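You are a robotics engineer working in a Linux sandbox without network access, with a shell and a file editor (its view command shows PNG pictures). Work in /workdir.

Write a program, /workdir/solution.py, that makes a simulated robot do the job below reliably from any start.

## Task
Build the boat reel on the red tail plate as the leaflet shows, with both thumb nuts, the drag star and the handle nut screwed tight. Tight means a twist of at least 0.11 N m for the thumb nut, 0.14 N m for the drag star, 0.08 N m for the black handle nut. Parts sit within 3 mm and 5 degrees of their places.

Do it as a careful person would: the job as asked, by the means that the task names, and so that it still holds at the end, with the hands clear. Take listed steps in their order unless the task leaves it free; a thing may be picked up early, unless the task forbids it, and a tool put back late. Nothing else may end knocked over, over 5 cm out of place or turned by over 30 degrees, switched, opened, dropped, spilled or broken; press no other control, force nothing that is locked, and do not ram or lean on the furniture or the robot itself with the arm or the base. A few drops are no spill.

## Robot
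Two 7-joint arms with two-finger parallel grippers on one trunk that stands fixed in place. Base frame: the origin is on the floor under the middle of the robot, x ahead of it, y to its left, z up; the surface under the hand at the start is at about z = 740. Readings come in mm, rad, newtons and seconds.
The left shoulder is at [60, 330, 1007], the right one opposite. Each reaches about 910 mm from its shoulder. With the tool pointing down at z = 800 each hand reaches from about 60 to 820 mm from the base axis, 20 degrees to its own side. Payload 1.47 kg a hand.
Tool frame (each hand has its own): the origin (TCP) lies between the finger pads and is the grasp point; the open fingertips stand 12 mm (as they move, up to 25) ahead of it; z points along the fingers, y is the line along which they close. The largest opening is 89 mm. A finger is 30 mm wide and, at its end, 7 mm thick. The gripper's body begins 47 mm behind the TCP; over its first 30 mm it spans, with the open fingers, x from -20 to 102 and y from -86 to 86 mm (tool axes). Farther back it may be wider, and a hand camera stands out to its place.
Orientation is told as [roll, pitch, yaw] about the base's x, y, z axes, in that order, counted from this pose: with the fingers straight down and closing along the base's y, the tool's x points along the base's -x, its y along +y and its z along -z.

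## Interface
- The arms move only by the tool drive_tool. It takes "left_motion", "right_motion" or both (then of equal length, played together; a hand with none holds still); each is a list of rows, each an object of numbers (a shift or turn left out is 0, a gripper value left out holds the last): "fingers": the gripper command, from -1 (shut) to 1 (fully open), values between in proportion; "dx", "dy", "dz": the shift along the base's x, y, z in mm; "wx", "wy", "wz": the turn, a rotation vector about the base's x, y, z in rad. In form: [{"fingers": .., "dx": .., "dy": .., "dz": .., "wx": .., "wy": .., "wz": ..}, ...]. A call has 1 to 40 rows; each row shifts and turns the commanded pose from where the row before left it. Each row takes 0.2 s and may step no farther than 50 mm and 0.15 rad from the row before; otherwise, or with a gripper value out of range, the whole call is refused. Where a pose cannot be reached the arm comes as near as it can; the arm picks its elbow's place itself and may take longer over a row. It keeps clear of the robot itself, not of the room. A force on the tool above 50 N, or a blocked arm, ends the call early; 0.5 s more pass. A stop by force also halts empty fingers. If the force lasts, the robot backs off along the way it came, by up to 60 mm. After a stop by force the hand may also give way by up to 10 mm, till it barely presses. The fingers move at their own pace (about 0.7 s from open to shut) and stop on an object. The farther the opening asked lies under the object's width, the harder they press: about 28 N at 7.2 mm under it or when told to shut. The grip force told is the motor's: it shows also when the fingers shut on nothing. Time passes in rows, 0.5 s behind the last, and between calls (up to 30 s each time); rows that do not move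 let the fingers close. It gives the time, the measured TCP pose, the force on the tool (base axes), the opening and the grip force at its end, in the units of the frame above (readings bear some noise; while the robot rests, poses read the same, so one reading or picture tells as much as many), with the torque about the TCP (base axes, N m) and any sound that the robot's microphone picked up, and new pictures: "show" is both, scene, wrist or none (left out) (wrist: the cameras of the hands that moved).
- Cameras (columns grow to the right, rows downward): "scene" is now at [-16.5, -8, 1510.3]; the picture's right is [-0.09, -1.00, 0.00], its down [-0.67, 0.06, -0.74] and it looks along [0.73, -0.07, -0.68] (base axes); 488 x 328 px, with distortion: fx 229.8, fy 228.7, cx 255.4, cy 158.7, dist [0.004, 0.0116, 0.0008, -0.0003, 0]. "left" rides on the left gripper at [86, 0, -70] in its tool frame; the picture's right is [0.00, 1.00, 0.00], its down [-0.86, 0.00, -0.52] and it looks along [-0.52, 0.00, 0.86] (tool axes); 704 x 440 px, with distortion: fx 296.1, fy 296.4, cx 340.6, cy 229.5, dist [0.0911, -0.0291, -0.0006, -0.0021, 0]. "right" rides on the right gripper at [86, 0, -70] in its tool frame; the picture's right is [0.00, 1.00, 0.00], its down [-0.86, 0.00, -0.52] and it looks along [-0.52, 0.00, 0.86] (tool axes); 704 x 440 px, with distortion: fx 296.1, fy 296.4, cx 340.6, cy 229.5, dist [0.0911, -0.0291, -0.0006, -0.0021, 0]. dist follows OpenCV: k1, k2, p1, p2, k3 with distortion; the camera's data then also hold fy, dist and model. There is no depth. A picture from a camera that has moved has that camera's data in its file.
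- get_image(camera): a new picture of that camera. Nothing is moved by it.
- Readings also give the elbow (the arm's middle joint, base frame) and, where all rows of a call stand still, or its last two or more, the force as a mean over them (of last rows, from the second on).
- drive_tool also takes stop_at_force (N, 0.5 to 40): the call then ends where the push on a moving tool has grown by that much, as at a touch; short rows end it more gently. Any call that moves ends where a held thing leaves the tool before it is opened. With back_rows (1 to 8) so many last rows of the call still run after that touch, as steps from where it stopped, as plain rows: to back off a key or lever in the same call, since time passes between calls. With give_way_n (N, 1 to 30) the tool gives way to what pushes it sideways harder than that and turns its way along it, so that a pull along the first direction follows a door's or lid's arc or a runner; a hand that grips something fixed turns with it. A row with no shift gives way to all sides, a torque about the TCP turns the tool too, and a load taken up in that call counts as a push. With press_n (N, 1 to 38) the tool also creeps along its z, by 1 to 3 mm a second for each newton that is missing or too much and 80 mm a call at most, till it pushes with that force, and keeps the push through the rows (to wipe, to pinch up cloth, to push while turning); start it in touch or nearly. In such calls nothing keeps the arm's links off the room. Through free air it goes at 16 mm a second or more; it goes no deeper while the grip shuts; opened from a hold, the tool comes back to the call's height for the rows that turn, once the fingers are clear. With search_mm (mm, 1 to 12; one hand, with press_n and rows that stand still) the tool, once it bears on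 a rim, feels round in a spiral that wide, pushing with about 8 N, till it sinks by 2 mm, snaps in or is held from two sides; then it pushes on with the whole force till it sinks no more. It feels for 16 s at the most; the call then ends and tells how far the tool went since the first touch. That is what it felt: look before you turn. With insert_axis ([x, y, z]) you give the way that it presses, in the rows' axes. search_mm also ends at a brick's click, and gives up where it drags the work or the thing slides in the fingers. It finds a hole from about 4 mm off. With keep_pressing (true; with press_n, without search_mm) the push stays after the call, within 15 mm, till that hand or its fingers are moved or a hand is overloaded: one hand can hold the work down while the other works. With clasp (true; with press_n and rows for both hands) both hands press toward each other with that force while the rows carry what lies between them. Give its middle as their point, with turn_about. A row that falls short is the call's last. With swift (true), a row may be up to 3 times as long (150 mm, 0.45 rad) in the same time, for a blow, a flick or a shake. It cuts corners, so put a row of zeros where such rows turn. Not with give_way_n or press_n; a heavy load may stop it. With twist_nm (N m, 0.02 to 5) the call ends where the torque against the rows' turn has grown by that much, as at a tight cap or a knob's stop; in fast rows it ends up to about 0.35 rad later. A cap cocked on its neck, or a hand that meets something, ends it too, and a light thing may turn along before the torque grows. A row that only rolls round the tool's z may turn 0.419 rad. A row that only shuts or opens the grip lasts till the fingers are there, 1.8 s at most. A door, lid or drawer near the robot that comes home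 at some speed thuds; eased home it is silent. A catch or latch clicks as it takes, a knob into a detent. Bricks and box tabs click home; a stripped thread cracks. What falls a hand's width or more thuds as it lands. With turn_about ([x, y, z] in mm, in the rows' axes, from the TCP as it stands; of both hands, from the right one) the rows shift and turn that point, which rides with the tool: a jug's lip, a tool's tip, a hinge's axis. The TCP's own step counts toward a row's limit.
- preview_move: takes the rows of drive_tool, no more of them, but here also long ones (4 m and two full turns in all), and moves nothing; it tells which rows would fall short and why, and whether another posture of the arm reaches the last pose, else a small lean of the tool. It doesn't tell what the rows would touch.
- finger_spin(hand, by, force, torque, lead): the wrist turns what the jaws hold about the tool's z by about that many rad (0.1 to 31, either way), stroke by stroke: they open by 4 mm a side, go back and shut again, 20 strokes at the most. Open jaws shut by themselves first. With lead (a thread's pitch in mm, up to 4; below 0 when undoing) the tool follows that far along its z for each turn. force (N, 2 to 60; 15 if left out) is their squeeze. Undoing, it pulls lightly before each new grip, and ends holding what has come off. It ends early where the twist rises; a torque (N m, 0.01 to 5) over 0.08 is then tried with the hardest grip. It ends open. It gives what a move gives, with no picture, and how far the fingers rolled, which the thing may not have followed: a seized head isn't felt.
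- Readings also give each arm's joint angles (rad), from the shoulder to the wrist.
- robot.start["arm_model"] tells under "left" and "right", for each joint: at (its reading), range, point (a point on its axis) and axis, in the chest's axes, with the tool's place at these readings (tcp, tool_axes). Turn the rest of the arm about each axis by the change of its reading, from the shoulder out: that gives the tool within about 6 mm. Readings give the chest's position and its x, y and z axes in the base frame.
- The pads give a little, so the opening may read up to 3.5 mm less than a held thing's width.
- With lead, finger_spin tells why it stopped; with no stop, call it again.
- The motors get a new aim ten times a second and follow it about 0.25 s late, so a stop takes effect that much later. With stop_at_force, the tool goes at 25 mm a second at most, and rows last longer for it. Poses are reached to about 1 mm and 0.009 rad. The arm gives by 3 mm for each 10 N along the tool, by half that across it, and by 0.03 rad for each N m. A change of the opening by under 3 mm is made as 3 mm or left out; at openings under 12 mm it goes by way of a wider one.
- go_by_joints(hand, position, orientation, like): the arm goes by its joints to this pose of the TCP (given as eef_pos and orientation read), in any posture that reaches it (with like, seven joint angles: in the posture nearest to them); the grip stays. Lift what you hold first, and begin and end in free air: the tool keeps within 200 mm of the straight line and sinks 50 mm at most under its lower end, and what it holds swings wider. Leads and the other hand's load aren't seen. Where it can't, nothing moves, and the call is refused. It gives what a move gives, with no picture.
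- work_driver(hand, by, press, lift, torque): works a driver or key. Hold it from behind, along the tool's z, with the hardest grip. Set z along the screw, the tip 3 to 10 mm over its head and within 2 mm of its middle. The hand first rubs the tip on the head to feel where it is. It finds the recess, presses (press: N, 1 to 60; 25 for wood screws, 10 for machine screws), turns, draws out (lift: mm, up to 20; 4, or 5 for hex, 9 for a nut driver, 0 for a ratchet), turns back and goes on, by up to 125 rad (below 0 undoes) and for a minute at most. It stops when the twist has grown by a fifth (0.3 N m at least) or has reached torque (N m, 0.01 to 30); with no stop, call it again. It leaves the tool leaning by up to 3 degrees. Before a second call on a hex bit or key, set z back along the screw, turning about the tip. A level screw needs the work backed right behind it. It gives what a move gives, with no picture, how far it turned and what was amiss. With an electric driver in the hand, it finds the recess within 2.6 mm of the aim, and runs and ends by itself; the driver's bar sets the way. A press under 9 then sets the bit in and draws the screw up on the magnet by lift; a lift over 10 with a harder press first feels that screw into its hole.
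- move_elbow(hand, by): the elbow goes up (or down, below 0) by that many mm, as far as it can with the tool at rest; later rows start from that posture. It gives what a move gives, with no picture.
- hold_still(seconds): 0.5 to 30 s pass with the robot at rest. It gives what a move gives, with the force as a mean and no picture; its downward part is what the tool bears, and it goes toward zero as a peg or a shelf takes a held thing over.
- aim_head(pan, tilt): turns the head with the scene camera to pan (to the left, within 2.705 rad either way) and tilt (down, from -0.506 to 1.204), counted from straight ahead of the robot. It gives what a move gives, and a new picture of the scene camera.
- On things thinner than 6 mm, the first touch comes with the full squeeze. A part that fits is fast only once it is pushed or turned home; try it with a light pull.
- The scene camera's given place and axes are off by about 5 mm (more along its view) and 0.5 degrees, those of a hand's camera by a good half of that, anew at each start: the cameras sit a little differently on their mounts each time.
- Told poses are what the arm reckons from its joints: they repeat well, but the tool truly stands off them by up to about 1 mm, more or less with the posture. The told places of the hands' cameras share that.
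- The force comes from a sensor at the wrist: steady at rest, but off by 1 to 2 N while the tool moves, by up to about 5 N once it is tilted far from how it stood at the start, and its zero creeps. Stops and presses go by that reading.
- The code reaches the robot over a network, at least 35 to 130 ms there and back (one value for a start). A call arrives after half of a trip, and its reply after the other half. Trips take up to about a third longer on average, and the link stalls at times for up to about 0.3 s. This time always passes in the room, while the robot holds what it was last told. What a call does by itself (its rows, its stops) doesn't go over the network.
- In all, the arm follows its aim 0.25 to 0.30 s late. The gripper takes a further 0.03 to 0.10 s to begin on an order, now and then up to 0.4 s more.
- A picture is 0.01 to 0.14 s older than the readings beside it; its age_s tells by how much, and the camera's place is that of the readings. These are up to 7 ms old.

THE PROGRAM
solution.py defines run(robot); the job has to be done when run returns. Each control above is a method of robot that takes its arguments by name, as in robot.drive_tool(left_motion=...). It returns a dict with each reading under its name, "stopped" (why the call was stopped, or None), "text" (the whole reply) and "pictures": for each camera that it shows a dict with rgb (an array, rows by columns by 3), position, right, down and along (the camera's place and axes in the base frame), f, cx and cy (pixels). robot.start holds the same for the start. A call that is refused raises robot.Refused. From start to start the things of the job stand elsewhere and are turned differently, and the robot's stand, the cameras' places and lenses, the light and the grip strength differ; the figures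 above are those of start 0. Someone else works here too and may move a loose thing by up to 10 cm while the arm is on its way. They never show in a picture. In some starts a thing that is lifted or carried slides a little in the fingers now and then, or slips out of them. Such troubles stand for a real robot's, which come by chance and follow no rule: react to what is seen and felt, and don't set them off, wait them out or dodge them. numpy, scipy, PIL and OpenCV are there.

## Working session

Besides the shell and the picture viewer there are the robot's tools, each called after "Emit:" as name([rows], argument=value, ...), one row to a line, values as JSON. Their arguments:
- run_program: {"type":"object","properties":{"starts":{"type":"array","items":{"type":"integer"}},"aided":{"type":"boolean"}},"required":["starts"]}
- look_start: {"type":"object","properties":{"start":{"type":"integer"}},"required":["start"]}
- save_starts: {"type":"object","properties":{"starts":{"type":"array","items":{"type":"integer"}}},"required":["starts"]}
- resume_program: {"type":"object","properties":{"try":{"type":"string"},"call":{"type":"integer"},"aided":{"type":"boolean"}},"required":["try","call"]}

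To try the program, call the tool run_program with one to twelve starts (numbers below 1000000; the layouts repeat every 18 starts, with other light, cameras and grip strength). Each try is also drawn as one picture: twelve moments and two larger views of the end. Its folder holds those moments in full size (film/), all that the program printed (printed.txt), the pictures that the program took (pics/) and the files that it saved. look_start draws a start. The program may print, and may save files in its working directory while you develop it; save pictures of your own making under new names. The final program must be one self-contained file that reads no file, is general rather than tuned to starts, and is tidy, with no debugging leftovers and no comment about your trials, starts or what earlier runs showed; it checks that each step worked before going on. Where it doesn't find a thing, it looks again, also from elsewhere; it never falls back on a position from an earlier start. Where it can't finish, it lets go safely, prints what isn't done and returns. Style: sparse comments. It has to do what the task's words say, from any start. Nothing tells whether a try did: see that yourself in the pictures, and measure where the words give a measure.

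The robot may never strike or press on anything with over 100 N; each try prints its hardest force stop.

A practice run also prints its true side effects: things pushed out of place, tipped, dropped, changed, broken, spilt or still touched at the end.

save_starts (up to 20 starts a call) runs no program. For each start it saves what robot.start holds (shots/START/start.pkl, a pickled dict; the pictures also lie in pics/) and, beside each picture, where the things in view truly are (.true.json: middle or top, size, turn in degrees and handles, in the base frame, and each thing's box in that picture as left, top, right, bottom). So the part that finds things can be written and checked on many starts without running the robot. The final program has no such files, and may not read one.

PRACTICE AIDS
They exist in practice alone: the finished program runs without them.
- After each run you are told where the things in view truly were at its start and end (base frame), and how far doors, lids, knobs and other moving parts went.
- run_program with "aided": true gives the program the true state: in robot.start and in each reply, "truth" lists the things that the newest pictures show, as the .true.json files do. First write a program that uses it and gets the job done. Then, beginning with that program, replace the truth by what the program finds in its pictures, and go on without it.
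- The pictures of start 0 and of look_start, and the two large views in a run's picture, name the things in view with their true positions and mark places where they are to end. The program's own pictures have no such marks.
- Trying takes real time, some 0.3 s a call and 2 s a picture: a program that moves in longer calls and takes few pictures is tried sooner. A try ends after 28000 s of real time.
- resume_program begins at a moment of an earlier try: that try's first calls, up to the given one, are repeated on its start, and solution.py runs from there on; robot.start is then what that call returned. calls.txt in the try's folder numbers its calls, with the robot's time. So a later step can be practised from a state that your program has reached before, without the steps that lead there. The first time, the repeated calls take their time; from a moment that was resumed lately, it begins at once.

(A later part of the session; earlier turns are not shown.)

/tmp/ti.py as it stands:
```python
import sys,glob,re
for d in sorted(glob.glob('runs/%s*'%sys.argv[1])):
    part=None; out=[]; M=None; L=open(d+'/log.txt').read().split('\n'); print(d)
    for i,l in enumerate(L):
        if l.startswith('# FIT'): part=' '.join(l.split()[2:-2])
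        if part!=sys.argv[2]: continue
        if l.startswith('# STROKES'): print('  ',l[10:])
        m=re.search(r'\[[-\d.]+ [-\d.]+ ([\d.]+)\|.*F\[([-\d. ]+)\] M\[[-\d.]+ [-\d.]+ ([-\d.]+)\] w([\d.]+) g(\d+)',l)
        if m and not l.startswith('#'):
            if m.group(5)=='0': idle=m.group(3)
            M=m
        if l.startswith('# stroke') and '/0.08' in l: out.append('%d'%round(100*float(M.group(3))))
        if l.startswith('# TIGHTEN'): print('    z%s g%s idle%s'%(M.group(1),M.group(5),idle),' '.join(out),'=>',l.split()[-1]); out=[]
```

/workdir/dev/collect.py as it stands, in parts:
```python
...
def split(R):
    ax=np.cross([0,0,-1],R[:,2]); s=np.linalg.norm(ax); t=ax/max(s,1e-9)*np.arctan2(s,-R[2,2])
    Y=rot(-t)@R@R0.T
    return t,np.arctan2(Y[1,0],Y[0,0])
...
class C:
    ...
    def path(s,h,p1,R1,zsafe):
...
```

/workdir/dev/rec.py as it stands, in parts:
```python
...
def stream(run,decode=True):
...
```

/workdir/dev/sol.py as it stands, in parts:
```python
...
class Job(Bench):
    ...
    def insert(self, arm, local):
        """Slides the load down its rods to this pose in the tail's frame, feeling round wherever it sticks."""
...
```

```bash
cd /workdir; cat > /tmp/ex.py <<'E'
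import sys,re
for d in sys.argv[1:]:
    print('==',d); last=None; o=''
    for l in open('runs/%s/exp.txt'%d):
        m=re.match(r'(.*?) t\d+ h([\d.]+) z([\d.]+) n(-?\d+) \S+ M(\S+) F (\[.*?\]) w(\S+) g(\d+)(.*)',l)
        if not m: print(l.strip()); continue
        tag=m[1].strip()
        if tag=='run' and not m[9].strip(): continue
        if tag.endswith('open'): o+=' open %d'%(int(m[4])%1000-1000); continue
        if tag!=last: print(o); o=tag+': '; last=tag
        o+=' %d/%d'%(int(m[4])%1000-1000,round(100*float(m[5])))+('S' if 'stop' in m[9].lower() or 'twist' in m[9] else '')+('(g%s)'%m[8] if tag=='loose' else '')
    print(o)
E
python3 /tmp/ex.py 023_start59 023_start34; grep -E 'M4|M5' runs/023_start*/exp.txt | cut -c1-230
```

```text
== 023_start59
peck [840.0, 849.0]

start:  -1000/2S
first:  -80/1
run:  -139/-5S
loose:  -99/2(g21)
M0:  -104/1 -108/2 -113/1 -118/2 -122/0 -127/1 -131/3 -136/3 -140/6 -145/8 -149/11 -151/14 -153/14 -157/13 -159/12 -159/10 -159/8 -159/5 -159/10 -159/9 -159/12 -159/9 -159/9 -159/13 -159/12 -159/10 -159/7 -159/6 -159/9 -159/9 -159/10 -159/9 -159/9 -159/13 -159/14 -159/10 -159/6 -159/6 -159/8 -159/11
rev:  -160/-9 -160/-7 -160/-8 -160/-8 -160/-7 -160/-6 -159/-7 -159/-7 -159/-9 -159/-9 -159/-9 -159/-12 -159/-13 -157/-12
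loosen:  -134/0 -108/1
M1 slow:  -160/8 -159/6 open -159
loosen:  -133/1 -108/2
M2 0.14:  -159/10 -159/9 -159/13 open -160
loosen:  -133/-2 -108/2
M3 0.4:  -160/14 -159/10 -159/13 -159/9 open -160
loosen:  -132/1 -108/1
M4 spin:  -155/0S -159/1 -160/1 open -160
loosen:  -134/0 -108/0
M5 stair:  -145/-6S -150/-3S -150/-4S -153/-5S -159/11 open -159
loosen:  -133/-1 -107/0
M6 jerk:  -159/6 -159/13 open -160
loosen:  -133/-1 -108/2
M7 shut in turn:  -159/10 -159/9 -159/14 open -159
loosen:  -132/1 -108/2
M8 roll:  -160/11 -160/9 open -159
loosen:  -133/1 -108/2
M9 deep:  -159/10 -159/11 open -160
loosen:  -133/2 -108/1
M10 low:  -159/10 -159/12 open -159
loosen:  -134/0 -108/2
M11 off10:  -160/14 -160/11 open -159
loosen:  -133/1 -108/-1
M12 off14:  -153/2S -154/0S open -154
== 023_start34
peck [839.0, 848.0]

start:  -1000/-1S
first:  -80/-2
run:  -142/-2S
loose:  -102/1(g23)
M0:  -107/0 -111/1 -116/0 -121/1 -125/2 -130/-1 -134/2 -139/3 -143/6 -148/10 -151/10 -151/6 -151/6 -151/6 -152/11 -154/10 -154/7 -154/9 -154/10 -156/11 -159/11 -161/15 -161/12 -161/7 -161/5 -161/5 -161/11 -161/10 -161/6 -161/8 -161/12 -161/15 -161/9 -161/9 -161/5 -161/8 -161/10 -161/11 -161/8 -161/9
rev:  -160/-8 -161/-5 -160/-5 -161/-7 -161/-8 -161/-10 -161/-12 -161/-12 -161/-11 -161/-14 -161/-10 -161/-10 -161/-10 -161/-9
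loosen:  -144/-8 -111/2
M1 slow:  -161/12 -161/10 open -160
loosen:  -145/-7 -111/-2
M2 0.14:  -160/5 -160/4 -160/5 open -160
loosen:  -145/-6 -112/-1
M3 0.4:  -161/3 -161/6 -160/3 -160/3 open -160
loosen:  -145/-10 -111/0
M4 spin:  -155/0S -160/0 -160/0 open -160
loosen:  -145/-7 -111/1
M5 stair:  -145/-1S -151/-1S -156/-1S -160/-2S -161/9 open -161
loosen:  -144/-6 -111/-1
M6 jerk:  -161/1 -161/2 open -161
loosen:  -144/-4 -111/0
M7 shut in turn:  -161/5 -161/4 -161/7 open -160
loosen:  -145/-5 -111/-1
M8 roll:  -161/4 -161/5 open -161
loosen:  -145/-9 -111/-1
M9 deep:  -161/5 -160/4 open -161
loosen:  -144/-5 -112/-2
M10 low:  -161/4 -161/4 open -161
loosen:  -145/-11 -111/-1
M11 off10:  -161/7 -161/3 open -160
loosen:  -145/-8 -111/-1
M12 off14:  -160/-1S -161/-1S open -160
runs/023_start34/exp.txt:M4 spin t353 h223.1 z861.9 n-2155 834.0 M0.00 F [0.3, -0.1, 0.0] w27.6 g0 ['fingers rolled: 0.646', 'strokes: 2', 'stopped: the twist at the wrist rose to the torque asked for']
runs/023_start34/exp.txt:M4 spin t363 h162.9 z861.6 n-2160 834.0 M0.00 F [0.1, -0.3, -0.1] w27.6 g0 ['fingers rolled: 1.501', 'strokes: 2']
runs/023_start34/exp.txt:M4 spin t373 h162.8 z861.0 n-2160 834.0 M0.00 F [0.2, -0.3, -0.2] w27.6 g0 ['fingers rolled: 1.501', 'strokes: 2']
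runs/023_start34/exp.txt:M4 spin open t374 h162.8 z861.0 n-2160 834.0 M0.01 F [0.2, -0.3, -0.2] w27.6 g0 
runs/023_start34/exp.txt:M5 stair t392 h214.9 z861.2 n-2145 834.0 M-0.01 F [0.8, -0.8, 0.0] w17.7 g23 ['stopped in row 13 (right hand): the torque grew by the amoun']
runs/023_start34/exp.txt:M5 stair t399 h228.2 z860.8 n-2151 834.0 M-0.01 F [1.3, -0.3, -0.1] w17.7 g22 ['stopped in row 8 (right hand): the torque grew by the amount']
runs/023_start34/exp.txt:M5 stair t404 h243.1 z861.5 n-2156 834.0 M-0.01 F [0.8, -0.1, -0.2] w17.9 g23 ['stopped in row 3 (right hand): the torque grew by the amount']
runs/023_start34/exp.txt:M5 stair t408 h240.3 z861.7 n-2160 834.0 M-0.02 F [0.8, -0.3, -0.1] w17.9 g23 ['stopped in row 5 (right hand): the torque grew by the amount']
runs/023_start34/exp.txt:M5 stair t424 h157.3 z861.7 n-2161 834.0 M0.09 F [0.6, 0.7, -0.2] w17.7 g23 
runs/023_start34/exp.txt:M5 stair open t425 h157.3 z861.7 n-2161 834.0 M-0.01 F [0.3, -0.3, -0.2] w26.9 g0 
runs/023_start59/exp.txt:M4 spin t336 h232.1 z861.3 n-2155 834.0 M0.00 F [-0.5, 0.0, 0.3] w27.2 g0 ['fingers rolled: 0.716', 'strokes: 2', 'stopped: the twist at the wrist rose to the torque asked for']
runs/023_start59/exp.txt:M4 spin t345 h162.6 z861.5 n-2159 834.0 M0.01 F [-0.2, -0.2, 0.1] w26.8 g0 ['fingers rolled: 1.501', 'strokes: 2']
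runs/023_start59/exp.txt:M4 spin t356 h163.1 z861.1 n-2160 834.0 M0.01 F [0.0, 0.1, 0.1] w27.2 g0 ['fingers rolled: 1.501', 'strokes: 2']
runs/023_start59/exp.txt:M4 spin open t357 h163.1 z861.1 n-2160 834.0 M0.01 F [-0.1, 0.1, 0.2] w27.2 g0 
runs/023_start59/exp.txt:M5 stair t374 h208.3 z860.8 n-2145 834.0 M-0.06 F [-0.3, -0.2, 0.5] w18.0 g21 ['stopped in row 15 (right hand): the torque grew by the amoun']
runs/023_start59/exp.txt:M5 stair t379 h243.3 z860.9 n-2150 834.0 M-0.03 F [0.2, -0.3, 0.5] w17.5 g21 ['stopped in row 3 (right hand): the torque grew by the amount']
runs/023_start59/exp.txt:M5 stair t384 h240.5 z860.9 n-2150 834.0 M-0.04 F [-0.2, 0.0, -0.2] w17.5 g21 ['stopped in row 4 (right hand): the torque grew by the amount']
runs/023_start59/exp.txt:M5 stair t390 h235.8 z861.1 n-2153 834.0 M-0.05 F [0.2, 0.0, 0.3] w17.5 g20 ['stopped in row 6 (right hand): the torque grew by the amount']
runs/023_start59/exp.txt:M5 stair t404 h157.8 z861.1 n-2159 834.0 M0.11 F [0.0, 0.1, -0.1] w18.0 g21 
runs/023_start59/exp.txt:M5 stair open t405 h157.3 z861.1 n-2159 834.0 M0.01 F [0.1, 0.1, -0.1] w26.8 g0 
```

```bash
cd /workdir; python3 /tmp/ti.py 022 "handle nut" | cut -c1-160; python3 /tmp/ti.py 022 "drag star" | cut -c1-160; cat /tmp/tot.py; python3 /tmp/tot.py 022 2>&1 | tail -30
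```

```text
runs/022_start54
   ('left', '225 deg', '[689 27 900 ln0 sp638 ro1.6]')
    z901.3 g28 idle0.01 16 14 14 20 => 0.190
runs/022_start55
   ('left', '225 deg', '[592 -72 901 ln0 sp607 ro1.7]')
    z901.3 g28 idle0.00 20 => 0.200
runs/022_start56
   ('left', '225 deg', '[641 -22 901 ln0 sp619 ro1.7]')
    z902.1 g28 idle0.00 1 -1 -1 23 => 0.230
runs/022_start57
   ('right', '142 deg', '[690 -25 899 ln0 sp639 ro1.2]')
    z899.9 g28 idle0.03 23 => 0.202
runs/022_start58
   ('left', '225 deg', '[642 -24 900 ln0 sp621 ro1.7]')
runs/022_start59
runs/022_start61
   ('right', '225 deg', '[642 -121 901 ln0 sp560 ro1.7]')
    z906.9 g28 idle-0.03 -3 -1 -2 -2 -1 -1 -1 => 0.020
    z904.5 g28 idle-0.02 -1 -4 -2 -3 -2 -1 -1 => 0.010
    z901.9 g28 idle-0.03 -1 -3 -1 -3 -3 -1 -4 => 0.020
    z901.9 g28 idle-0.02 15 => 0.170
runs/022_start63
runs/022_start68
runs/022_start71
   ('left', '225 deg', '[589 -73 899 ln0 sp606 ro1.7]')
    z899.9 g28 idle-0.02 -2 -3 16 => 0.180
runs/022_start54
   ('left', '225 deg', '[690 27 868 ln0 sp633 ro1.6]')
    z868.9 g28 idle0.00 13 19 22 => 0.220
runs/022_start55
   ('right', '225 deg', '[592 -72 869 ln0 sp527 ro1.6]')
    z869.3 g28 idle0.00 13 17 24 => 0.240
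runs/022_start56
   ('right', '225 deg', '[640 -22 869 ln0 sp591 ro1.7]')
    z870.4 g27 idle0.02 15 20 23 26 => 0.239
runs/022_start57
   ('right', '225 deg', '[690 -22 867 ln0 sp635 ro1.6]')
    z869.1 g28 idle0.04 6 5 5 5 5 1 6 => 0.024
    z867.7 g27 idle0.03 19 23 27 => 0.241
runs/022_start58
   ('left', '225 deg', '[641 -23 868 ln0 sp614 ro1.7]')
    z868.3 g27 idle-0.02 14 15 18 9 14 -5 22 => 0.242
runs/022_start59
runs/022_start61
   ('right', '225 deg', '[641 -122 869 ln0 sp552 ro1.7]')
    z869.2 g28 idle-0.02 13 17 21 => 0.231
runs/022_start63
runs/022_start68
runs/022_start71
   ('right', '225 deg', '[589 -72 867 ln0 sp523 ro1.6]')
    z867.8 g28 idle-0.01 12 16 21 => 0.220
import sys,glob,re
for d in sorted(glob.glob('runs/%s*'%sys.argv[1])):
    part=None; tot=0; out=[]; done=False; z=None; h=None
    for l in open(d+'/log.txt'):
        if l.startswith('# FIT'): part=' '.join(l.split()[2:-2]); tot=0; done=False
        if l.startswith('# INSERT'): h=l.split()[-1]
        m=re.search(r'[lr]\[[-\d.]+ [-\d.]+ ([\d.]+)\|',l)
        if m and not l.startswith('#'): z=m.group(1)
        if l.startswith('# stroke') and not done:
            a=float(l.split()[2].split('/')[0]); tot+=a
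            if 'STOP' in l and tot>25: done=True; out.append('%s %s %.2ft z%s'%(part[:5],h,tot/6.283,z))
    print(d[-2:],' | '.join(out))
54 thumb h5.3 6.03t z863.4 | thumb h4.2 5.92t z861.6 | drag  h7.5 5.94t z868.8 | handl h7.0 6.93t z901.6
55 thumb h4.2 5.99t z861.9 | drag  h7.0 5.94t z868.3 | handl h6.9 7.03t z902.9
56 thumb h3.3 6.03t z862.6 | thumb h3.4 5.87t z862.5 | drag  h7.3 6.09t z867.2 | handl h6.0 6.91t z902.8
57 thumb h6.1 6.04t z862.5 | thumb h6.1 5.76t z860.6 | drag  h14.2 5.79t z864.6 | handl h8.8 7.05t z899.9
58 thumb h4.8 6.03t z861.5 | thumb h5.5 5.78t z861.2 | drag  h7.7 5.95t z868.2
59 thumb h4.5 6.28t z861.6 | thumb h4.9 5.76t z861.5
61 thumb h4.1 6.05t z863.0 | thumb h3.7 5.83t z862.5 | drag  h7.3 5.94t z868.8 | handl h6.1 4.28t z911.4
63 thumb h4.5 6.07t z864.2 | thumb h3.9 5.82t z862.6
68 
71 thumb h6.4 6.05t z860.8 | thumb h5.9 5.70t z861.2 | drag  h8.9 5.95t z867.0 | handl h8.2 7.04t z901.1
```

```bash
cd /workdir; cat runs/022_start55/printed.txt | head -20; ls runs/022_start55; tail -5 runs/022_start55/calls.txt; awk '/FIT handle nut/{f=1} f' runs/022_start55/log.txt | tail -48 | cut -c1-200
```

```text
The thumb nut bears 0.13 N m.
The thumb nut bears 0.13 N m.
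The drag star bears 0.24 N m.
The handle nut bears 0.20 N m.
The reel is built.
calls.txt
ck104.pkl
ck117.pkl
ck139.pkl
ck153.pkl
ck167.pkl
ck182.pkl
ck217.pkl
ck25.pkl
ck382.pkl
ck40.pkl
ck544.pkl
ck59.pkl
ck613.pkl
ck626.pkl
ck90.pkl
film
film.png
log.pkl
log.txt
pics
printed.txt
solution.py
704 1480.0 s drive_tool
705 1482.5 s drive_tool
706 1486.1 s drive_tool
707 1488.5 s drive_tool
708 1494.2 s drive_tool
674 1411.2 handle_nut   l[591.0 -72.9 905.2|0.000 -0.005 -2.106] F[-0.4 -0.1 0.7] M[0.06 0.00 0.00] w18.0 g28 
675 1415.0 handle_nut  {'swift': True, 'twist_nm': 0.08} l[590.9 -73.3 904.9|0.000 0.003 0.257] F[-1.3 -1.0 0.5] M[0.04 -0.01 0.01] w18.0 g28 
# stroke 3.92/3.92 0.28 0.08  590.8 -73.2 F -1.3 -1.0 0.5
676 1416.0 handle_nut   l[590.6 -73.1 905.5|0.002 0.002 0.257] F[0.2 -0.2 0.2] M[0.03 0.03 -0.01] w27.2 g0 
677 1419.2 handle_nut  {'swift': True} l[590.9 -73.5 904.8|-0.002 -0.003 -2.103] F[0.1 0.0 0.5] M[0.00 0.02 0.00] w27.2 g0 
678 1420.2 handle_nut   l[590.8 -73.4 904.8|0.000 -0.003 -2.105] F[-0.8 0.5 0.5] M[0.02 0.02 0.02] w18.0 g28 
679 1424.5 handle_nut  {'swift': True, 'twist_nm': 0.08} l[590.9 -73.5 904.0|-0.005 -0.002 0.257] F[0.4 -0.5 -1.6] M[-0.01 0.01 -0.02] w18.0 g27 
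# stroke 3.92/3.92 0.28 0.08  590.6 -73.2 F 0.4 -0.5 -1.6
680 1426.3 handle_nut   l[590.9 -73.3 904.8|0.000 -0.001 0.256] F[0.1 -0.3 0.6] M[0.04 0.03 0.00] w27.2 g0 
681 1429.5 handle_nut  {'swift': True} l[590.5 -73.9 903.8|0.000 -0.002 -2.110] F[0.2 -0.5 0.3] M[0.08 0.04 -0.01] w27.2 g0 
682 1430.5 handle_nut   l[590.6 -73.4 903.6|-0.002 -0.002 -2.110] F[0.7 -2.0 0.2] M[0.05 0.02 -0.01] w18.0 g28 
683 1435.7 handle_nut  {'swift': True, 'twist_nm': 0.08} l[590.6 -73.7 902.8|-0.002 -0.002 0.255] F[0.2 -0.6 -1.5] M[0.03 0.02 -0.02] w18.0 g28 
# stroke 3.92/3.92 0.28 0.08  590.7 -73.4 F 0.2 -0.6 -1.5
684 1437.5 handle_nut   l[590.5 -73.5 903.9|-0.002 -0.002 0.255] F[0.2 -0.2 0.4] M[0.04 0.04 0.00] w27.2 g0 
685 1440.7 handle_nut  {'swift': True} l[590.6 -72.6 903.6|0.005 -0.002 -2.103] F[0.4 -0.3 0.2] M[0.05 0.06 0.00] w27.2 g0 
686 1441.7 handle_nut   l[590.5 -73.6 903.8|0.005 -0.002 -2.103] F[0.4 0.6 0.9] M[0.05 0.04 0.01] w18.0 g28 
687 1445.3 handle_nut  {'swift': True, 'twist_nm': 0.08} l[590.3 -73.5 903.4|-0.002 -0.002 0.255] F[0.0 0.0 0.2] M[0.03 0.04 -0.02] w18.0 g27 
# stroke 3.93/3.92 0.28 0.08  590.7 -73.3 F 0.0 0.0 0.2
688 1446.3 handle_nut   l[590.4 -73.5 903.4|-0.002 -0.002 0.255] F[0.1 -0.1 0.2] M[0.03 0.02 -0.01] w27.2 g0 
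689 1449.5 handle_nut  {'swift': True} l[590.5 -73.1 903.1|0.002 0.000 -2.100] F[-0.1 -0.3 0.1] M[0.04 -0.01 0.00] w27.2 g0 
690 1450.8 handle_nut   l[590.6 -73.1 903.3|0.002 0.000 -2.102] F[0.6 -0.6 0.1] M[0.04 0.01 0.02] w18.0 g28 
691 1454.2 handle_nut  {'swift': True, 'twist_nm': 0.08} l[590.3 -73.3 902.9|0.000 0.000 0.849] F[0.6 0.3 0.1] M[0.11 0.06 -0.13] w18.4 g28 ['stopped in row 15 (left hand): the torque grew by the amou
# stroke 3.33/3.92 0.28 0.08 STOP 590.7 -73.3 F 0.6 0.3 0.1
692 1455.2 handle_nut   l[590.3 -73.3 902.9|0.000 0.000 0.849] F[0.1 -0.3 0.2] M[0.05 0.01 -0.01] w27.2 g0 
693 1458.2 handle_nut  {'swift': True} l[591.0 -73.6 901.3|0.000 0.000 -2.103] F[0.3 -0.2 0.4] M[0.04 0.05 0.00] w27.2 g0 
694 1459.2 handle_nut   l[590.8 -73.4 901.3|0.000 0.000 -2.105] F[-0.6 0.4 0.5] M[0.03 0.05 -0.01] w18.4 g27 
695 1460.3 handle_nut  {'swift': False} l[590.7 -73.4 901.3|0.000 0.000 -2.178] F[-0.1 -0.2 0.3] M[0.04 0.03 0.20] w18.4 g28 
# stroke 0.07/0.08 0.05   590.7 -73.3 F -0.1 -0.2 0.3
# TIGHTEN 0.07 rad 0.200
696 1461.3 handle_nut   l[590.7 -73.4 901.3|0.000 0.000 -2.178] F[0.2 -0.2 0.4] M[0.04 0.02 0.00] w27.2 g0 
697 1462.9 handle_nut   l[590.2 -73.2 929.1|0.000 0.000 -2.178] F[0.3 -0.1 0.3] M[0.02 0.05 0.00] w27.2 g0 
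# SCREWED True [591.3 -73.2 877.0] t0 y-125
698 1464.9 handle_nut  {'swift': True} l[558.3 -28.3 941.7|0.209 -0.344 -2.262] F[0.3 -0.1 0.1] M[0.03 0.03 -0.02] w88.7 g0 
699 1467.8 handle_nut  {'swift': True} l[614.6 -40.5 929.8|0.400 0.035 2.513] F[0.2 0.0 0.1] M[0.01 0.01 -0.02] w88.7 g0 
# REEL [590.6 -49.5 752.6] y-0.3
# CRANK -2.9 5s [579.2 -71.9 875.4] t0 y-3 [590.6 -49.5 752.6] y-0.3
700 1473.0 handle_nut  {'swift': True} l[538.8 -72.3 939.1|-0.003 0.000 3.138] F[0.3 -0.4 0.4] M[0.06 0.06 0.00] w70.0 g0 
701 1476.0 handle_nut  {'stop_at_force': 4} l[538.9 -72.6 903.8|-0.004 -0.002 3.136] F[0.4 -0.3 0.5] M[0.04 0.06 0.00] w70.0 g0 
702 1477.2 handle_nut   l[539.0 -72.6 904.1|-0.004 -0.002 3.136] F[0.4 -0.3 0.5] M[0.04 0.05 0.00] w17.2 g0 
703 1478.2 handle_nut   l[539.0 -72.6 904.1|-0.004 -0.002 3.136] F[0.4 -0.2 0.5] M[0.04 0.05 0.00] w40.5 g0 
704 1480.0 handle_nut   l[538.9 -72.6 939.2|-0.004 0.000 3.136] F[0.3 -0.2 0.4] M[0.02 0.04 0.00] w40.5 g0 
705 1482.5 handle_nut  {'swift': True} l[529.9 -27.9 971.1|0.604 -0.306 -2.787] F[0.2 0.0 0.0] M[0.01 0.00 -0.02] w88.7 g0 
706 1486.1 handle_nut  {'swift': True} l[539.7 459.5 980.2|0.002 -0.001 -3.140] F[0.3 -0.3 0.4] M[0.04 0.05 0.00] w88.7 g0 
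707 1488.5 handle_nut  {'swift': True} r[581.6 -122.8 938.9|-0.152 -0.508 2.337] F[-0.2 1.0 0.4] M[-0.15 -0.04 0.03] w88.7 g0 
# REEL [591.4 -49.2 752.6] y-0.4
# CRANK -1.2 5s [580.0 -71.9 875.4] t0 y-2 [591.4 -49.2 752.6] y-0.4
708 1494.2 handle_nut  {'swift': True} r[540.2 -460.0 980.2|0.000 -0.002 -3.138] F[0.2 1.0 0.4] M[-0.13 0.03 0.01] w88.7 g0 
# END cpu 101
```

```bash
cd /workdir; cat /tmp/nuts.py; cat > /tmp/cum.py <<'E'
import sys,glob; sys.path.insert(0,'/workdir/dev')
from rec import stream
import numpy as np
for d in sorted(glob.glob('/workdir/runs/019_*')):
    S=stream(d.split('/')[-1],False); J=None
    for side in (39,-39):
        out=[]; cum=None; lastH=None
        for tag,r in S:
            tr=r.get('truth') or []
            tp=[t for t in tr if t['name']=='tail plate']
            if tp: J=np.array(tp[0]['centre'][:2])+[0,6]; ty=tp[0]['yaw']+90
            if J is None or 'call' not in r: continue
            ns=[t for t in tr if t['name']=='thumb nut' and np.linalg.norm(np.array(t['centre'][:2])-J-[side,0])<4 and t['foot_top_z'][0]<841]
            n,name,kw=r['call']
            if not ns: continue
            t=ns[0]
            hs=[h for h in('left','right') if h+'_motion' in kw]
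            cmd=sum(row.get('wz',0) for h in hs for row in kw[h+'_motion'])*57.3 if hs and r[hs[0]+'_gripper_force']>5 and tag=='thumb_nut' else 0
            if hs and r['stopped'] and cmd: cmd=np.degrees(r[hs[0]+'_orientation'][2]-lastH[hs[0]]); cmd=(cmd-30)%360-330 if abs(cmd)>1 else 0
            if cum is None: cum=0; last=t['yaw']; out.append('z%d'%t['foot_top_z'][0])
            dy=t['yaw']-last; dy=cmd+(dy-cmd+180)%360-180; cum+=dy; last=t['yaw']
            if 'twist_nm' in kw and (r['stopped'] or cum<-2100) and tag=='thumb_nut' and hs and np.linalg.norm(np.array(r[hs[0]+'_eef_pos'][:2])-t['centre'][:2])<15: out.append('%.2f%s:%d'%(kw['twist_nm'],'S' if r['stopped'] else '',round(cum-ty)))
            lastH={h:r[h+'_orientation'][2] for h in('left','right')}
        print(d[-2:],side,*out,'end',cum and round(cum))
E
python3 /tmp/cum.py
```

```text
import sys,glob; sys.path.insert(0,'/workdir/dev')
from rec import stream
import numpy as np
TN={'thumb_nut':'thumb nut','drag_star':'drag star','handle_nut':'black handle nut'}
w=lambda a:(a+180)%360-180
want=sys.argv[2]
for d in sorted(glob.glob('runs/%s*'%sys.argv[1])):
    prev=None; out=[]
    for t,r in stream(d[5:],False):
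        kw=r['call'][2]; h='left' if 'left_motion' in kw else 'right'
        if t!=want or h+'_motion' not in kw: continue
        p=np.array(r[h+'_eef_pos']); ts=[x for x in r['truth'] if x['name']==TN[t]]
        if not ts: continue
        x=min(ts,key=lambda x:np.linalg.norm(x['centre'][:2]-p[:2])); cur=(np.degrees(r[h+'_orientation'][2]),x['yaw']*(1 if x['tilt']<90 else 1),r[h+'_wrist_torque'][2])
        if 'twist_nm' in kw and (r['stopped'] or kw['twist_nm']>0.12):
            out.append('%s%.2f%s h%.1f n%d M%.2f'%(h[0],kw['twist_nm'],'S' if r['stopped'] else '-',w(cur[0]-prev[0]),w(cur[1]-prev[1]),cur[2]-prev[2]))
        prev=cur
    print(d[-2:],' | '.join(out[:12]))
19 39 z839 0.12:-2120 0.12:-2125 0.12S:-2202 0.12S:-2202 0.15S:-2204 end -2205
19 -39 z839 0.12:-2121 0.12:-2126 0.12S:-2142 0.12S:-2145 0.15S:-2148 end -2149
24 39 z839 0.12:-2119 0.12:-2125 0.12S:-2235 0.12S:-2240 0.15S:-2244 end -2245
24 -39 z839 0.12:-2121 0.12:-2126 0.12S:-2192 0.12S:-2199 0.15S:-2204 end -2205
28 39 z839 0.12:-2119 0.12:-2125 0.12S:-2188 0.12S:-2194 0.15S:-2203 0.15S:-2216 end -2216
28 -39 z839 0.12:-2122 0.12:-2126 0.12S:-2135 0.12S:-2135 0.15S:-2145 0.15S:-2148 end -2148
29 39 z839 0.12:-2123 0.12:-2129 0.12S:-2198 0.12S:-2199 0.15S:-2202 end -2201
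29 -39 z839 0.12:-2122 0.12:-2128 0.12S:-2135 0.15S:-2156 0.15S:-2157 end -2157
30 39 z839 0.12:-2120 0.12:-2126 0.12S:-2176 0.12S:-2180 0.15S:-2184 end -2185
30 -39 z840 0.12:-2121 0.12:-2127 0.12S:-2182 0.12S:-2188 0.15S:-2194 end -2194
31 39 z839 0.12:-2124 0.12:-2130 0.12S:-2192 0.12S:-2195 0.15S:-2209 end -2210
31 -39 z839 0.12:-2116 0.12:-2122 0.12S:-2156 0.12S:-2158 0.15S:-2163 end -2164
33 39 z839 0.12:-2122 0.12:-2127 0.12S:-2194 0.12S:-2203 0.15S:-2213 end -2213
33 -39 z840 0.12:-2120 0.12:-2125 0.12S:-2132 0.15S:-2139 end -2139
34 39 z839 0.12:-2119 0.12:-2125 0.12S:-2197 0.12S:-2198 0.15S:-2209 0.15S:-2212 end -2213
34 -39 z839 0.12:-2122 0.12:-2128 0.12S:-2164 0.12S:-2166 0.15S:-2172 0.15S:-2173 end -2174
43 39 z839 0.12:-2121 0.12:-2127 0.12S:-2202 0.12S:-2208 0.15S:-2222 0.15S:-2224 end -2225
43 -39 z839 0.12:-2122 0.12:-2127 0.12S:-2133 0.15S:-2143 end -2144
44 39 z839 0.12:-2121 0.12:-2127 0.12S:-2176 0.12S:-2178 0.15S:-2183 end -2182
44 -39 z839 0.12:-2120 0.12:-2126 0.12S:-2150 0.12S:-2153 0.15S:-2156 end -2156
```

```bash
cd /workdir; ls runs/; cat runs/021_start10/exp.txt | cut -c1-100 | awk '{printf "%s %s %s %s %s %s %s | ", $1,$2,$3,$4,$5,$7,$8; if(NR%4==0) print ""}' | head -50; cat runs/021_start10/printed.txt | tail -5
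```

```text
002_start1
003_start0
004_start0
005_start0
005_start2
005_start4
005_start6
006_start13
006_start9
007_start0
007_start1
007_start14
007_start15
007_start17
007_start2
007_start3
007_start4
007_start5
007_start7
007_start8
007_start9
008_start14
009_start10
010_start10
011_start10
012_start10
013_start10
014_start10
015_start10
016_start10
017_start1
017_start10
018_start18
018_start20
018_start21
018_start22
018_start23
018_start25
018_start26
018_start27
018_start32
018_start35
019_start19
019_start24
019_start28
019_start29
019_start30
019_start31
019_start33
019_start34
019_start43
019_start44
020_start31
021_start10
021_start28
022_start54
022_start55
022_start56
022_start57
022_start58
022_start59
022_start61
022_start63
022_start68
022_start71
023_start34
023_start59
start h179.8 z872.8 n0 [846.0, M0.02 F | run h76.6 z873.2 n-103 [846.0, M0.01 F | regrip h191.5 z872.3 n-102 [844.0, M0.01 F | run h88.4 z873.4 n-205 [845.0, M0.02 F | 
regrip h191.6 z872.0 n-206 [844.0, M0.01 F | run h88.1 z872.9 n-310 [845.0, M0.02 F | regrip h191.8 z871.9 n-310 [844.0, M0.01 F | run h88.1 z872.9 n-413 [845.0, M0.03 F | 
regrip h191.7 z871.5 n-413 [843.0, M0.01 F | run h88.2 z872.4 n-516 [844.0, M0.02 F | regrip h191.7 z871.4 n-520 [844.0, M0.01 F | run h88.2 z872.3 n-623 [845.0, M0.02 F | 
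regrip h191.4 z876.4 n-677 [841.0, M0.00 F | run h88.2 z876.4 n-780 [842.0, M0.01 F | regrip h191.4 z871.0 n-696 [740.0, M0.01 F | run h88.0 z871.1 n-696 [740.0, M0.01 F | 
regrip h191.2 z871.0 n-696 [740.0, M0.01 F | run h88.3 z870.8 n-696 [740.0, M0.01 F | regrip h191.4 z871.0 n-696 [740.0, M0.01 F | run h88.3 z870.6 n-696 [740.0, M0.01 F | 
regrip h191.7 z870.9 n-696 [740.0, M0.01 F | run h88.3 z870.8 n-696 [740.0, M0.01 F | regrip h191.4 z870.2 n-696 [740.0, M0.01 F | run h88.2 z870.1 n-696 [740.0, M0.00 F | 
regrip h191.7 z869.5 n-696 [740.0, M0.00 F | run h88.6 z869.8 n-696 [740.0, M0.01 F | regrip h191.5 z869.9 n-696 [740.0, M0.01 F | run h88.2 z869.8 n-696 [740.0, M0.01 F | 
regrip h191.6 z869.7 n-696 [740.0, M0.00 F | run h88.4 z870.4 n-696 [740.0, M0.00 F | regrip h191.6 z869.0 n-696 [740.0, M0.00 F | run h88.1 z869.1 n-696 [740.0, M0.01 F | 
regrip h191.6 z870.1 n-696 [740.0, M0.00 F | run h88.3 z870.1 n-696 [740.0, M0.00 F | regrip h191.6 z868.7 n-696 [740.0, M0.00 F | run h88.4 z869.4 n-696 [740.0, M0.00 F | 
regrip h191.6 z869.2 n-696 [740.0, M0.00 F | run h88.2 z869.2 n-696 [740.0, M0.00 F | regrip h191.6 z868.9 n-696 [740.0, M0.01 F | run h88.3 z869.6 n-696 [740.0, M0.00 F | 
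regrip h191.5 z868.5 n-696 [740.0, M0.00 F | run h88.2 z868.7 n-696 [740.0, M0.01 F | regrip h191.8 z867.9 n-696 [740.0, M0.00 F | run h88.5 z868.1 n-696 [740.0, M0.00 F | 
regrip h191.9 z868.2 n-696 [740.0, M0.01 F | run h88.5 z868.9 n-696 [740.0, M0.01 F | regrip h191.5 z868.1 n-696 [740.0, M0.01 F | run h88.1 z867.5 n-696 [740.0, M0.01 F | 
regrip h191.8 z867.8 n-696 [740.0, M0.01 F | run h88.5 z867.9 n-696 [740.0, M0.00 F | regrip h191.6 z867.1 n-696 [740.0, M0.00 F | run h87.9 z867.5 n-696 [740.0, M0.01 F | 
regrip h192.0 z867.2 n-696 [740.0, M0.01 F | run h88.6 z867.6 n-696 [740.0, M0.01 F | regrip h191.5 z867.3 n-696 [740.0, M0.00 F | run h88.3 z868.0 n-696 [740.0, M0.00 F | 
regrip h191.5 z866.9 n-696 [740.0, M0.01 F | run h88.0 z866.9 n-696 [740.0, M0.02 F | regrip h191.7 z866.9 n-696 [740.0, M0.00 F | run h165.4 z866.9 n-696 [740.0, M0.01 F | 
regrip h94.0 z867.0 n-696 [740.0, M0.01 F | A ccw h100.0 z867.0 n-696 750.0] M0.01 | A ccw h108.0 z867.0 n-696 750.0] M0.00 | A ccw h116.0 z867.1 n-696 750.0] M0.01 | 
A ccw h123.8 z866.8 n-696 750.0] M0.01 | A ccw h132.0 z866.8 n-696 750.0] M0.01 | A ccw h140.1 z867.0 n-696 750.0] M0.01 | A ccw h148.2 z866.8 n-696 750.0] M0.00 | 
A ccw h155.9 z867.0 n-696 750.0] M0.01 | A ccw h164.0 z866.8 n-696 750.0] M0.01 | A ccw h172.0 z866.9 n-696 750.0] M0.01 | A ccw h179.9 z866.8 n-696 750.0] M0.01 | 
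A ccw h188.0 z867.0 n-696 750.0] M0.00 | regrip h191.1 z866.9 n-696 [740.0, M0.01 F | B cw h185.6 z867.0 n-696 750.0] M0.01 | B cw h180.0 z867.0 n-696 750.0] M0.01 | 
B cw h174.2 z867.1 n-696 750.0] M0.01 | B cw h168.5 z867.4 n-696 750.0] M0.01 | B cw h162.8 z867.3 n-696 750.0] M0.00 | B cw h156.9 z867.3 n-696 750.0] M0.01 | 
B cw h151.5 z867.1 n-696 750.0] M0.01 | B cw h145.7 z867.4 n-696 750.0] M0.01 | B cw h139.7 z867.1 n-696 750.0] M0.01 | B cw h134.3 z867.3 n-696 750.0] M0.00 | 
B cw h128.4 z867.0 n-696 750.0] M0.01 | B cw h123.0 z867.0 n-696 750.0] M0.00 | B cw h116.8 z867.1 n-696 750.0] M0.01 | B cw h111.5 z867.1 n-696 750.0] M0.01 | 
B cw h105.4 z867.2 n-696 750.0] M0.00 | B cw h100.0 z867.0 n-696 750.0] M0.01 | B cw h94.2 z867.1 n-696 750.0] M0.00 | B cw h88.6 z867.2 n-696 750.0] M0.00 | 
regrip h191.6 z866.8 n-696 [740.0, M0.00 F | B cw h185.7 z866.9 n-696 750.0] M0.01 | B cw h180.8 z866.9 n-696 750.0] M0.00 | B cw h175.1 z866.8 n-696 750.0] M0.01 | 
B cw h169.3 z867.0 n-696 750.0] M0.01 | B cw h163.6 z866.8 n-696 750.0] M0.00 | B cw h158.0 z867.3 n-696 750.0] M0.00 | B cw h152.2 z867.1 n-696 750.0] M0.01 | 
B cw h146.6 z867.3 n-696 750.0] M0.00 | B cw h140.6 z867.1 n-696 750.0] M0.01 | B cw h135.1 z867.2 n-696 750.0] M0.01 | B cw h129.2 z867.0 n-696 750.0] M0.00 | 
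B cw h123.8 z867.1 n-696 750.0] M0.01 | B cw h117.9 z867.0 n-696 750.0] M0.01 | B cw h112.3 z867.0 n-696 750.0] M0.01 | B cw h106.4 z867.0 n-696 750.0] M0.01 | 
B cw h100.7 z866.8 n-696 750.0] M0.01 | B cw h95.3 z866.9 n-696 750.0] M0.01 | B cw h89.3 z866.9 n-696 750.0] M0.00 | regrip h191.3 z866.8 n-696 [740.0, M0.01 F | 
C plain h171.5 z866.9 n-696 750.0] M0.00 | regrip h191.6 z866.9 n-696 [740.0, M0.01 F | C plain h88.3 z866.9 n-696 750.0] M0.00 | regrip h191.4 z866.9 n-696 [740.0, M0.01 F | 
C plain h173.4 z866.9 n-696 750.0] M0.00 | regrip h94.2 z866.9 n-696 [740.0, M0.00 F | D ccw h95.8 z866.9 n-696 750.0] M0.01 | D ccw h97.3 z866.9 n-696 750.0] M0.01 | 
D ccw h99.0 z866.9 n-696 750.0] M0.01 | D ccw h101.2 z866.9 n-696 750.0] M0.00 | D ccw h102.7 z866.9 n-696 750.0] M0.01 | D ccw h104.2 z866.9 n-696 750.0] M0.00 | 
D ccw h105.9 z866.9 n-696 750.0] M0.00 | D ccw h107.7 z866.9 n-696 750.0] M0.00 | D ccw h113.6 z866.9 n-696 750.0] M0.01 | D ccw h119.2 z866.9 n-696 750.0] M0.00 | 
D ccw h125.0 z866.9 n-696 750.0] M0.01 | D ccw h130.5 z866.8 n-696 750.0] M0.01 | D ccw h136.2 z866.8 n-696 750.0] M0.01 | D ccw h142.3 z866.8 n-696 750.0] M0.01 | 
D ccw h147.7 z866.8 n-696 750.0] M0.00 | D ccw h153.4 z866.8 n-696 750.0] M0.01 | D ccw h159.4 z866.9 n-696 750.0] M0.00 | D ccw h164.9 z866.9 n-696 750.0] M0.00 | 
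D ccw h170.7 z866.7 n-696 750.0] M0.00 | D ccw h176.6 z866.7 n-696 750.0] M0.01 | D ccw h182.1 z866.6 n-696 750.0] M0.01 | D ccw h187.8 z866.7 n-696 750.0] M0.01 | 
D ccw h193.6 z866.7 n-696 750.0] M0.00 | regrip h93.8 z866.9 n-696 [740.0, M0.00 F | D ccw h105.5 z866.9 n-696 750.0] M0.01 | D ccw h116.7 z866.9 n-696 750.0] M0.00 | 
D ccw h128.5 z866.9 n-696 750.0] M0.00 | D ccw h139.8 z866.9 n-696 750.0] M0.01 | D ccw h150.9 z866.9 n-696 750.0] M0.01 | D ccw h162.5 z866.9 n-696 750.0] M0.00 | 
D ccw h173.9 z866.9 n-696 750.0] M0.01 | D ccw h185.5 z866.9 n-696 750.0] M0.01 | 
```

```bash
cd /workdir; tail -30 runs/012_start10/solution.py | cut -c1-220; grep -v '^TRUE None' runs/012_start10/log.txt | cut -c1-250 | sed -E "s/'(name|size|handles|box)': [^,]*,//g" | head -60
```

```text
import sys; sys.path.insert(0,'/workdir/dev')
from phys import *
def run(robot):
    s=P(robot,120); h='right'; s.robot.tag='nut'
    def look():
        r=s.robot.get_image(camera=h); s.robot.note('TRUE',[t for t in r['truth'] if 'nut' in t['name'] or 'tail' in t['name']])
    s.dz(h,858,1,stop_at_force=4,show='wrist'); look()
    for k in range(8):
        s.r=r=s.robot.finger_spin(hand=h,by=6.28,torque=0.13,lead=1.0); look()
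        if k==0: print(r['text'])
        if r['stopped']: break
    print(r['text'])
121 248.3 nut  {'stop_at_force': 4} r[550.7 -49.8 866.1|0.000 0.001 -3.141] F[0.1 0.7 -0.3] M[-0.06 -0.03 0.02] w17.6 g24 ["stopped in row 4 (right hand): the force on the tool changed by as much as was asked; the commanded pose now lies on the row's
TRUE [{ 'centre': [551.0, -50.0, 843.0],  18.0, 10.0], 'yaw': -78.0, 'tilt': 0, 'foot_top_z': [839.0, 848.0]}, { 'centre': [582.0, -481.0, 745.0],  18.0, 10.0], 'yaw': -81.0, 'tilt':
123 275.4 nut finger_spin {'by': 6.28, 'torque': 0.13, 'lead': 1.0} r[550.9 -49.9 865.7|0.005 0.004 -3.139] F[-0.4 0.4 -0.5] M[-0.06 -0.07 0.01] w28.0 g0 ['fingers rolled: 6.283', 'strokes: 4']
TRUE [{ 'centre': [550.0, -50.0, 843.0],  18.0, 10.0], 'yaw': -78.0, 'tilt': 0, 'foot_top_z': [838.0, 847.0]}, { 'centre': [582.0, -481.0, 745.0],  18.0, 10.0], 'yaw': -81.0, 'tilt':
125 303.1 nut finger_spin {'by': 6.28, 'torque': 0.13, 'lead': 1.0} r[550.5 -50.1 864.9|0.007 0.003 -3.140] F[-0.3 0.3 -0.5] M[-0.05 -0.06 0.01] w28.0 g0 ['fingers rolled: 6.283', 'strokes: 4']
TRUE [{ 'centre': [550.0, -50.0, 842.0],  18.0, 10.0], 'yaw': -77.0, 'tilt': 0, 'foot_top_z': [837.0, 847.0]}, { 'centre': [582.0, -481.0, 745.0],  18.0, 10.0], 'yaw': -81.0, 'tilt':
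127 330.5 nut finger_spin {'by': 6.28, 'torque': 0.13, 'lead': 1.0} r[550.8 -50.1 864.8|0.005 0.012 -3.140] F[-0.4 0.4 -0.6] M[-0.07 -0.07 0.00] w28.0 g0 ['fingers rolled: 6.283', 'strokes: 4']
TRUE [{ 'centre': [550.0, -50.0, 841.0],  18.0, 10.0], 'yaw': -77.0, 'tilt': 0, 'foot_top_z': [836.0, 846.0]}, { 'centre': [582.0, -481.0, 745.0],  18.0, 10.0], 'yaw': -81.0, 'tilt':
129 358.2 nut finger_spin {'by': 6.28, 'torque': 0.13, 'lead': 1.0} r[550.3 -50.0 864.5|0.010 0.012 -3.135] F[-0.2 0.4 -0.6] M[-0.06 -0.04 0.00] w28.0 g0 ['fingers rolled: 6.283', 'strokes: 4']
TRUE [{ 'centre': [550.0, -50.0, 840.0],  18.0, 10.0], 'yaw': -76.0, 'tilt': 0, 'foot_top_z': [836.0, 845.0]}, { 'centre': [582.0, -481.0, 745.0],  18.0, 10.0], 'yaw': -81.0, 'tilt':
131 385.9 nut finger_spin {'by': 6.28, 'torque': 0.13, 'lead': 1.0} r[550.6 -49.9 864.2|0.007 0.014 -3.129] F[-0.1 0.0 -0.6] M[0.00 -0.02 0.00] w28.0 g0 ['fingers rolled: 6.283', 'strokes: 4']
TRUE [{ 'centre': [550.0, -50.0, 839.0],  18.0, 10.0], 'yaw': -75.0, 'tilt': 0, 'foot_top_z': [835.0, 844.0]}, { 'centre': [582.0, -481.0, 745.0],  18.0, 10.0], 'yaw': -81.0, 'tilt':
133 413.6 nut finger_spin {'by': 6.28, 'torque': 0.13, 'lead': 1.0} r[550.6 -49.9 863.4|0.005 0.012 -3.131] F[0.0 0.5 -0.7] M[-0.08 -0.01 0.01] w28.0 g0 ['fingers rolled: 6.283', 'strokes: 4']
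TRUE [{ 'centre': [550.0, -50.0, 839.0],  18.0, 10.0], 'yaw': -74.0, 'tilt': 0, 'foot_top_z': [834.0, 843.0]}, { 'centre': [582.0, -481.0, 745.0],  18.0, 10.0], 'yaw': -81.0, 'tilt':
135 431.8 nut finger_spin {'by': 6.28, 'torque': 0.13, 'lead': 1.0} r[551.3 -49.9 862.9|0.003 0.011 2.773] F[-0.2 0.3 -0.6] M[-0.04 -0.04 0.00] w28.0 g0 ['fingers rolled: 1.361', 'strokes: 2', 'stopped: the twist at the wrist rose to the torque asked
TRUE [{ 'centre': [550.0, -50.0, 839.0],  18.0, 10.0], 'yaw': -124.0, 'tilt': 0, 'foot_top_z': [834.0, 843.0]}, { 'centre': [582.0, -481.0, 745.0],  18.0, 10.0], 'yaw': -81.0, 'tilt'
```

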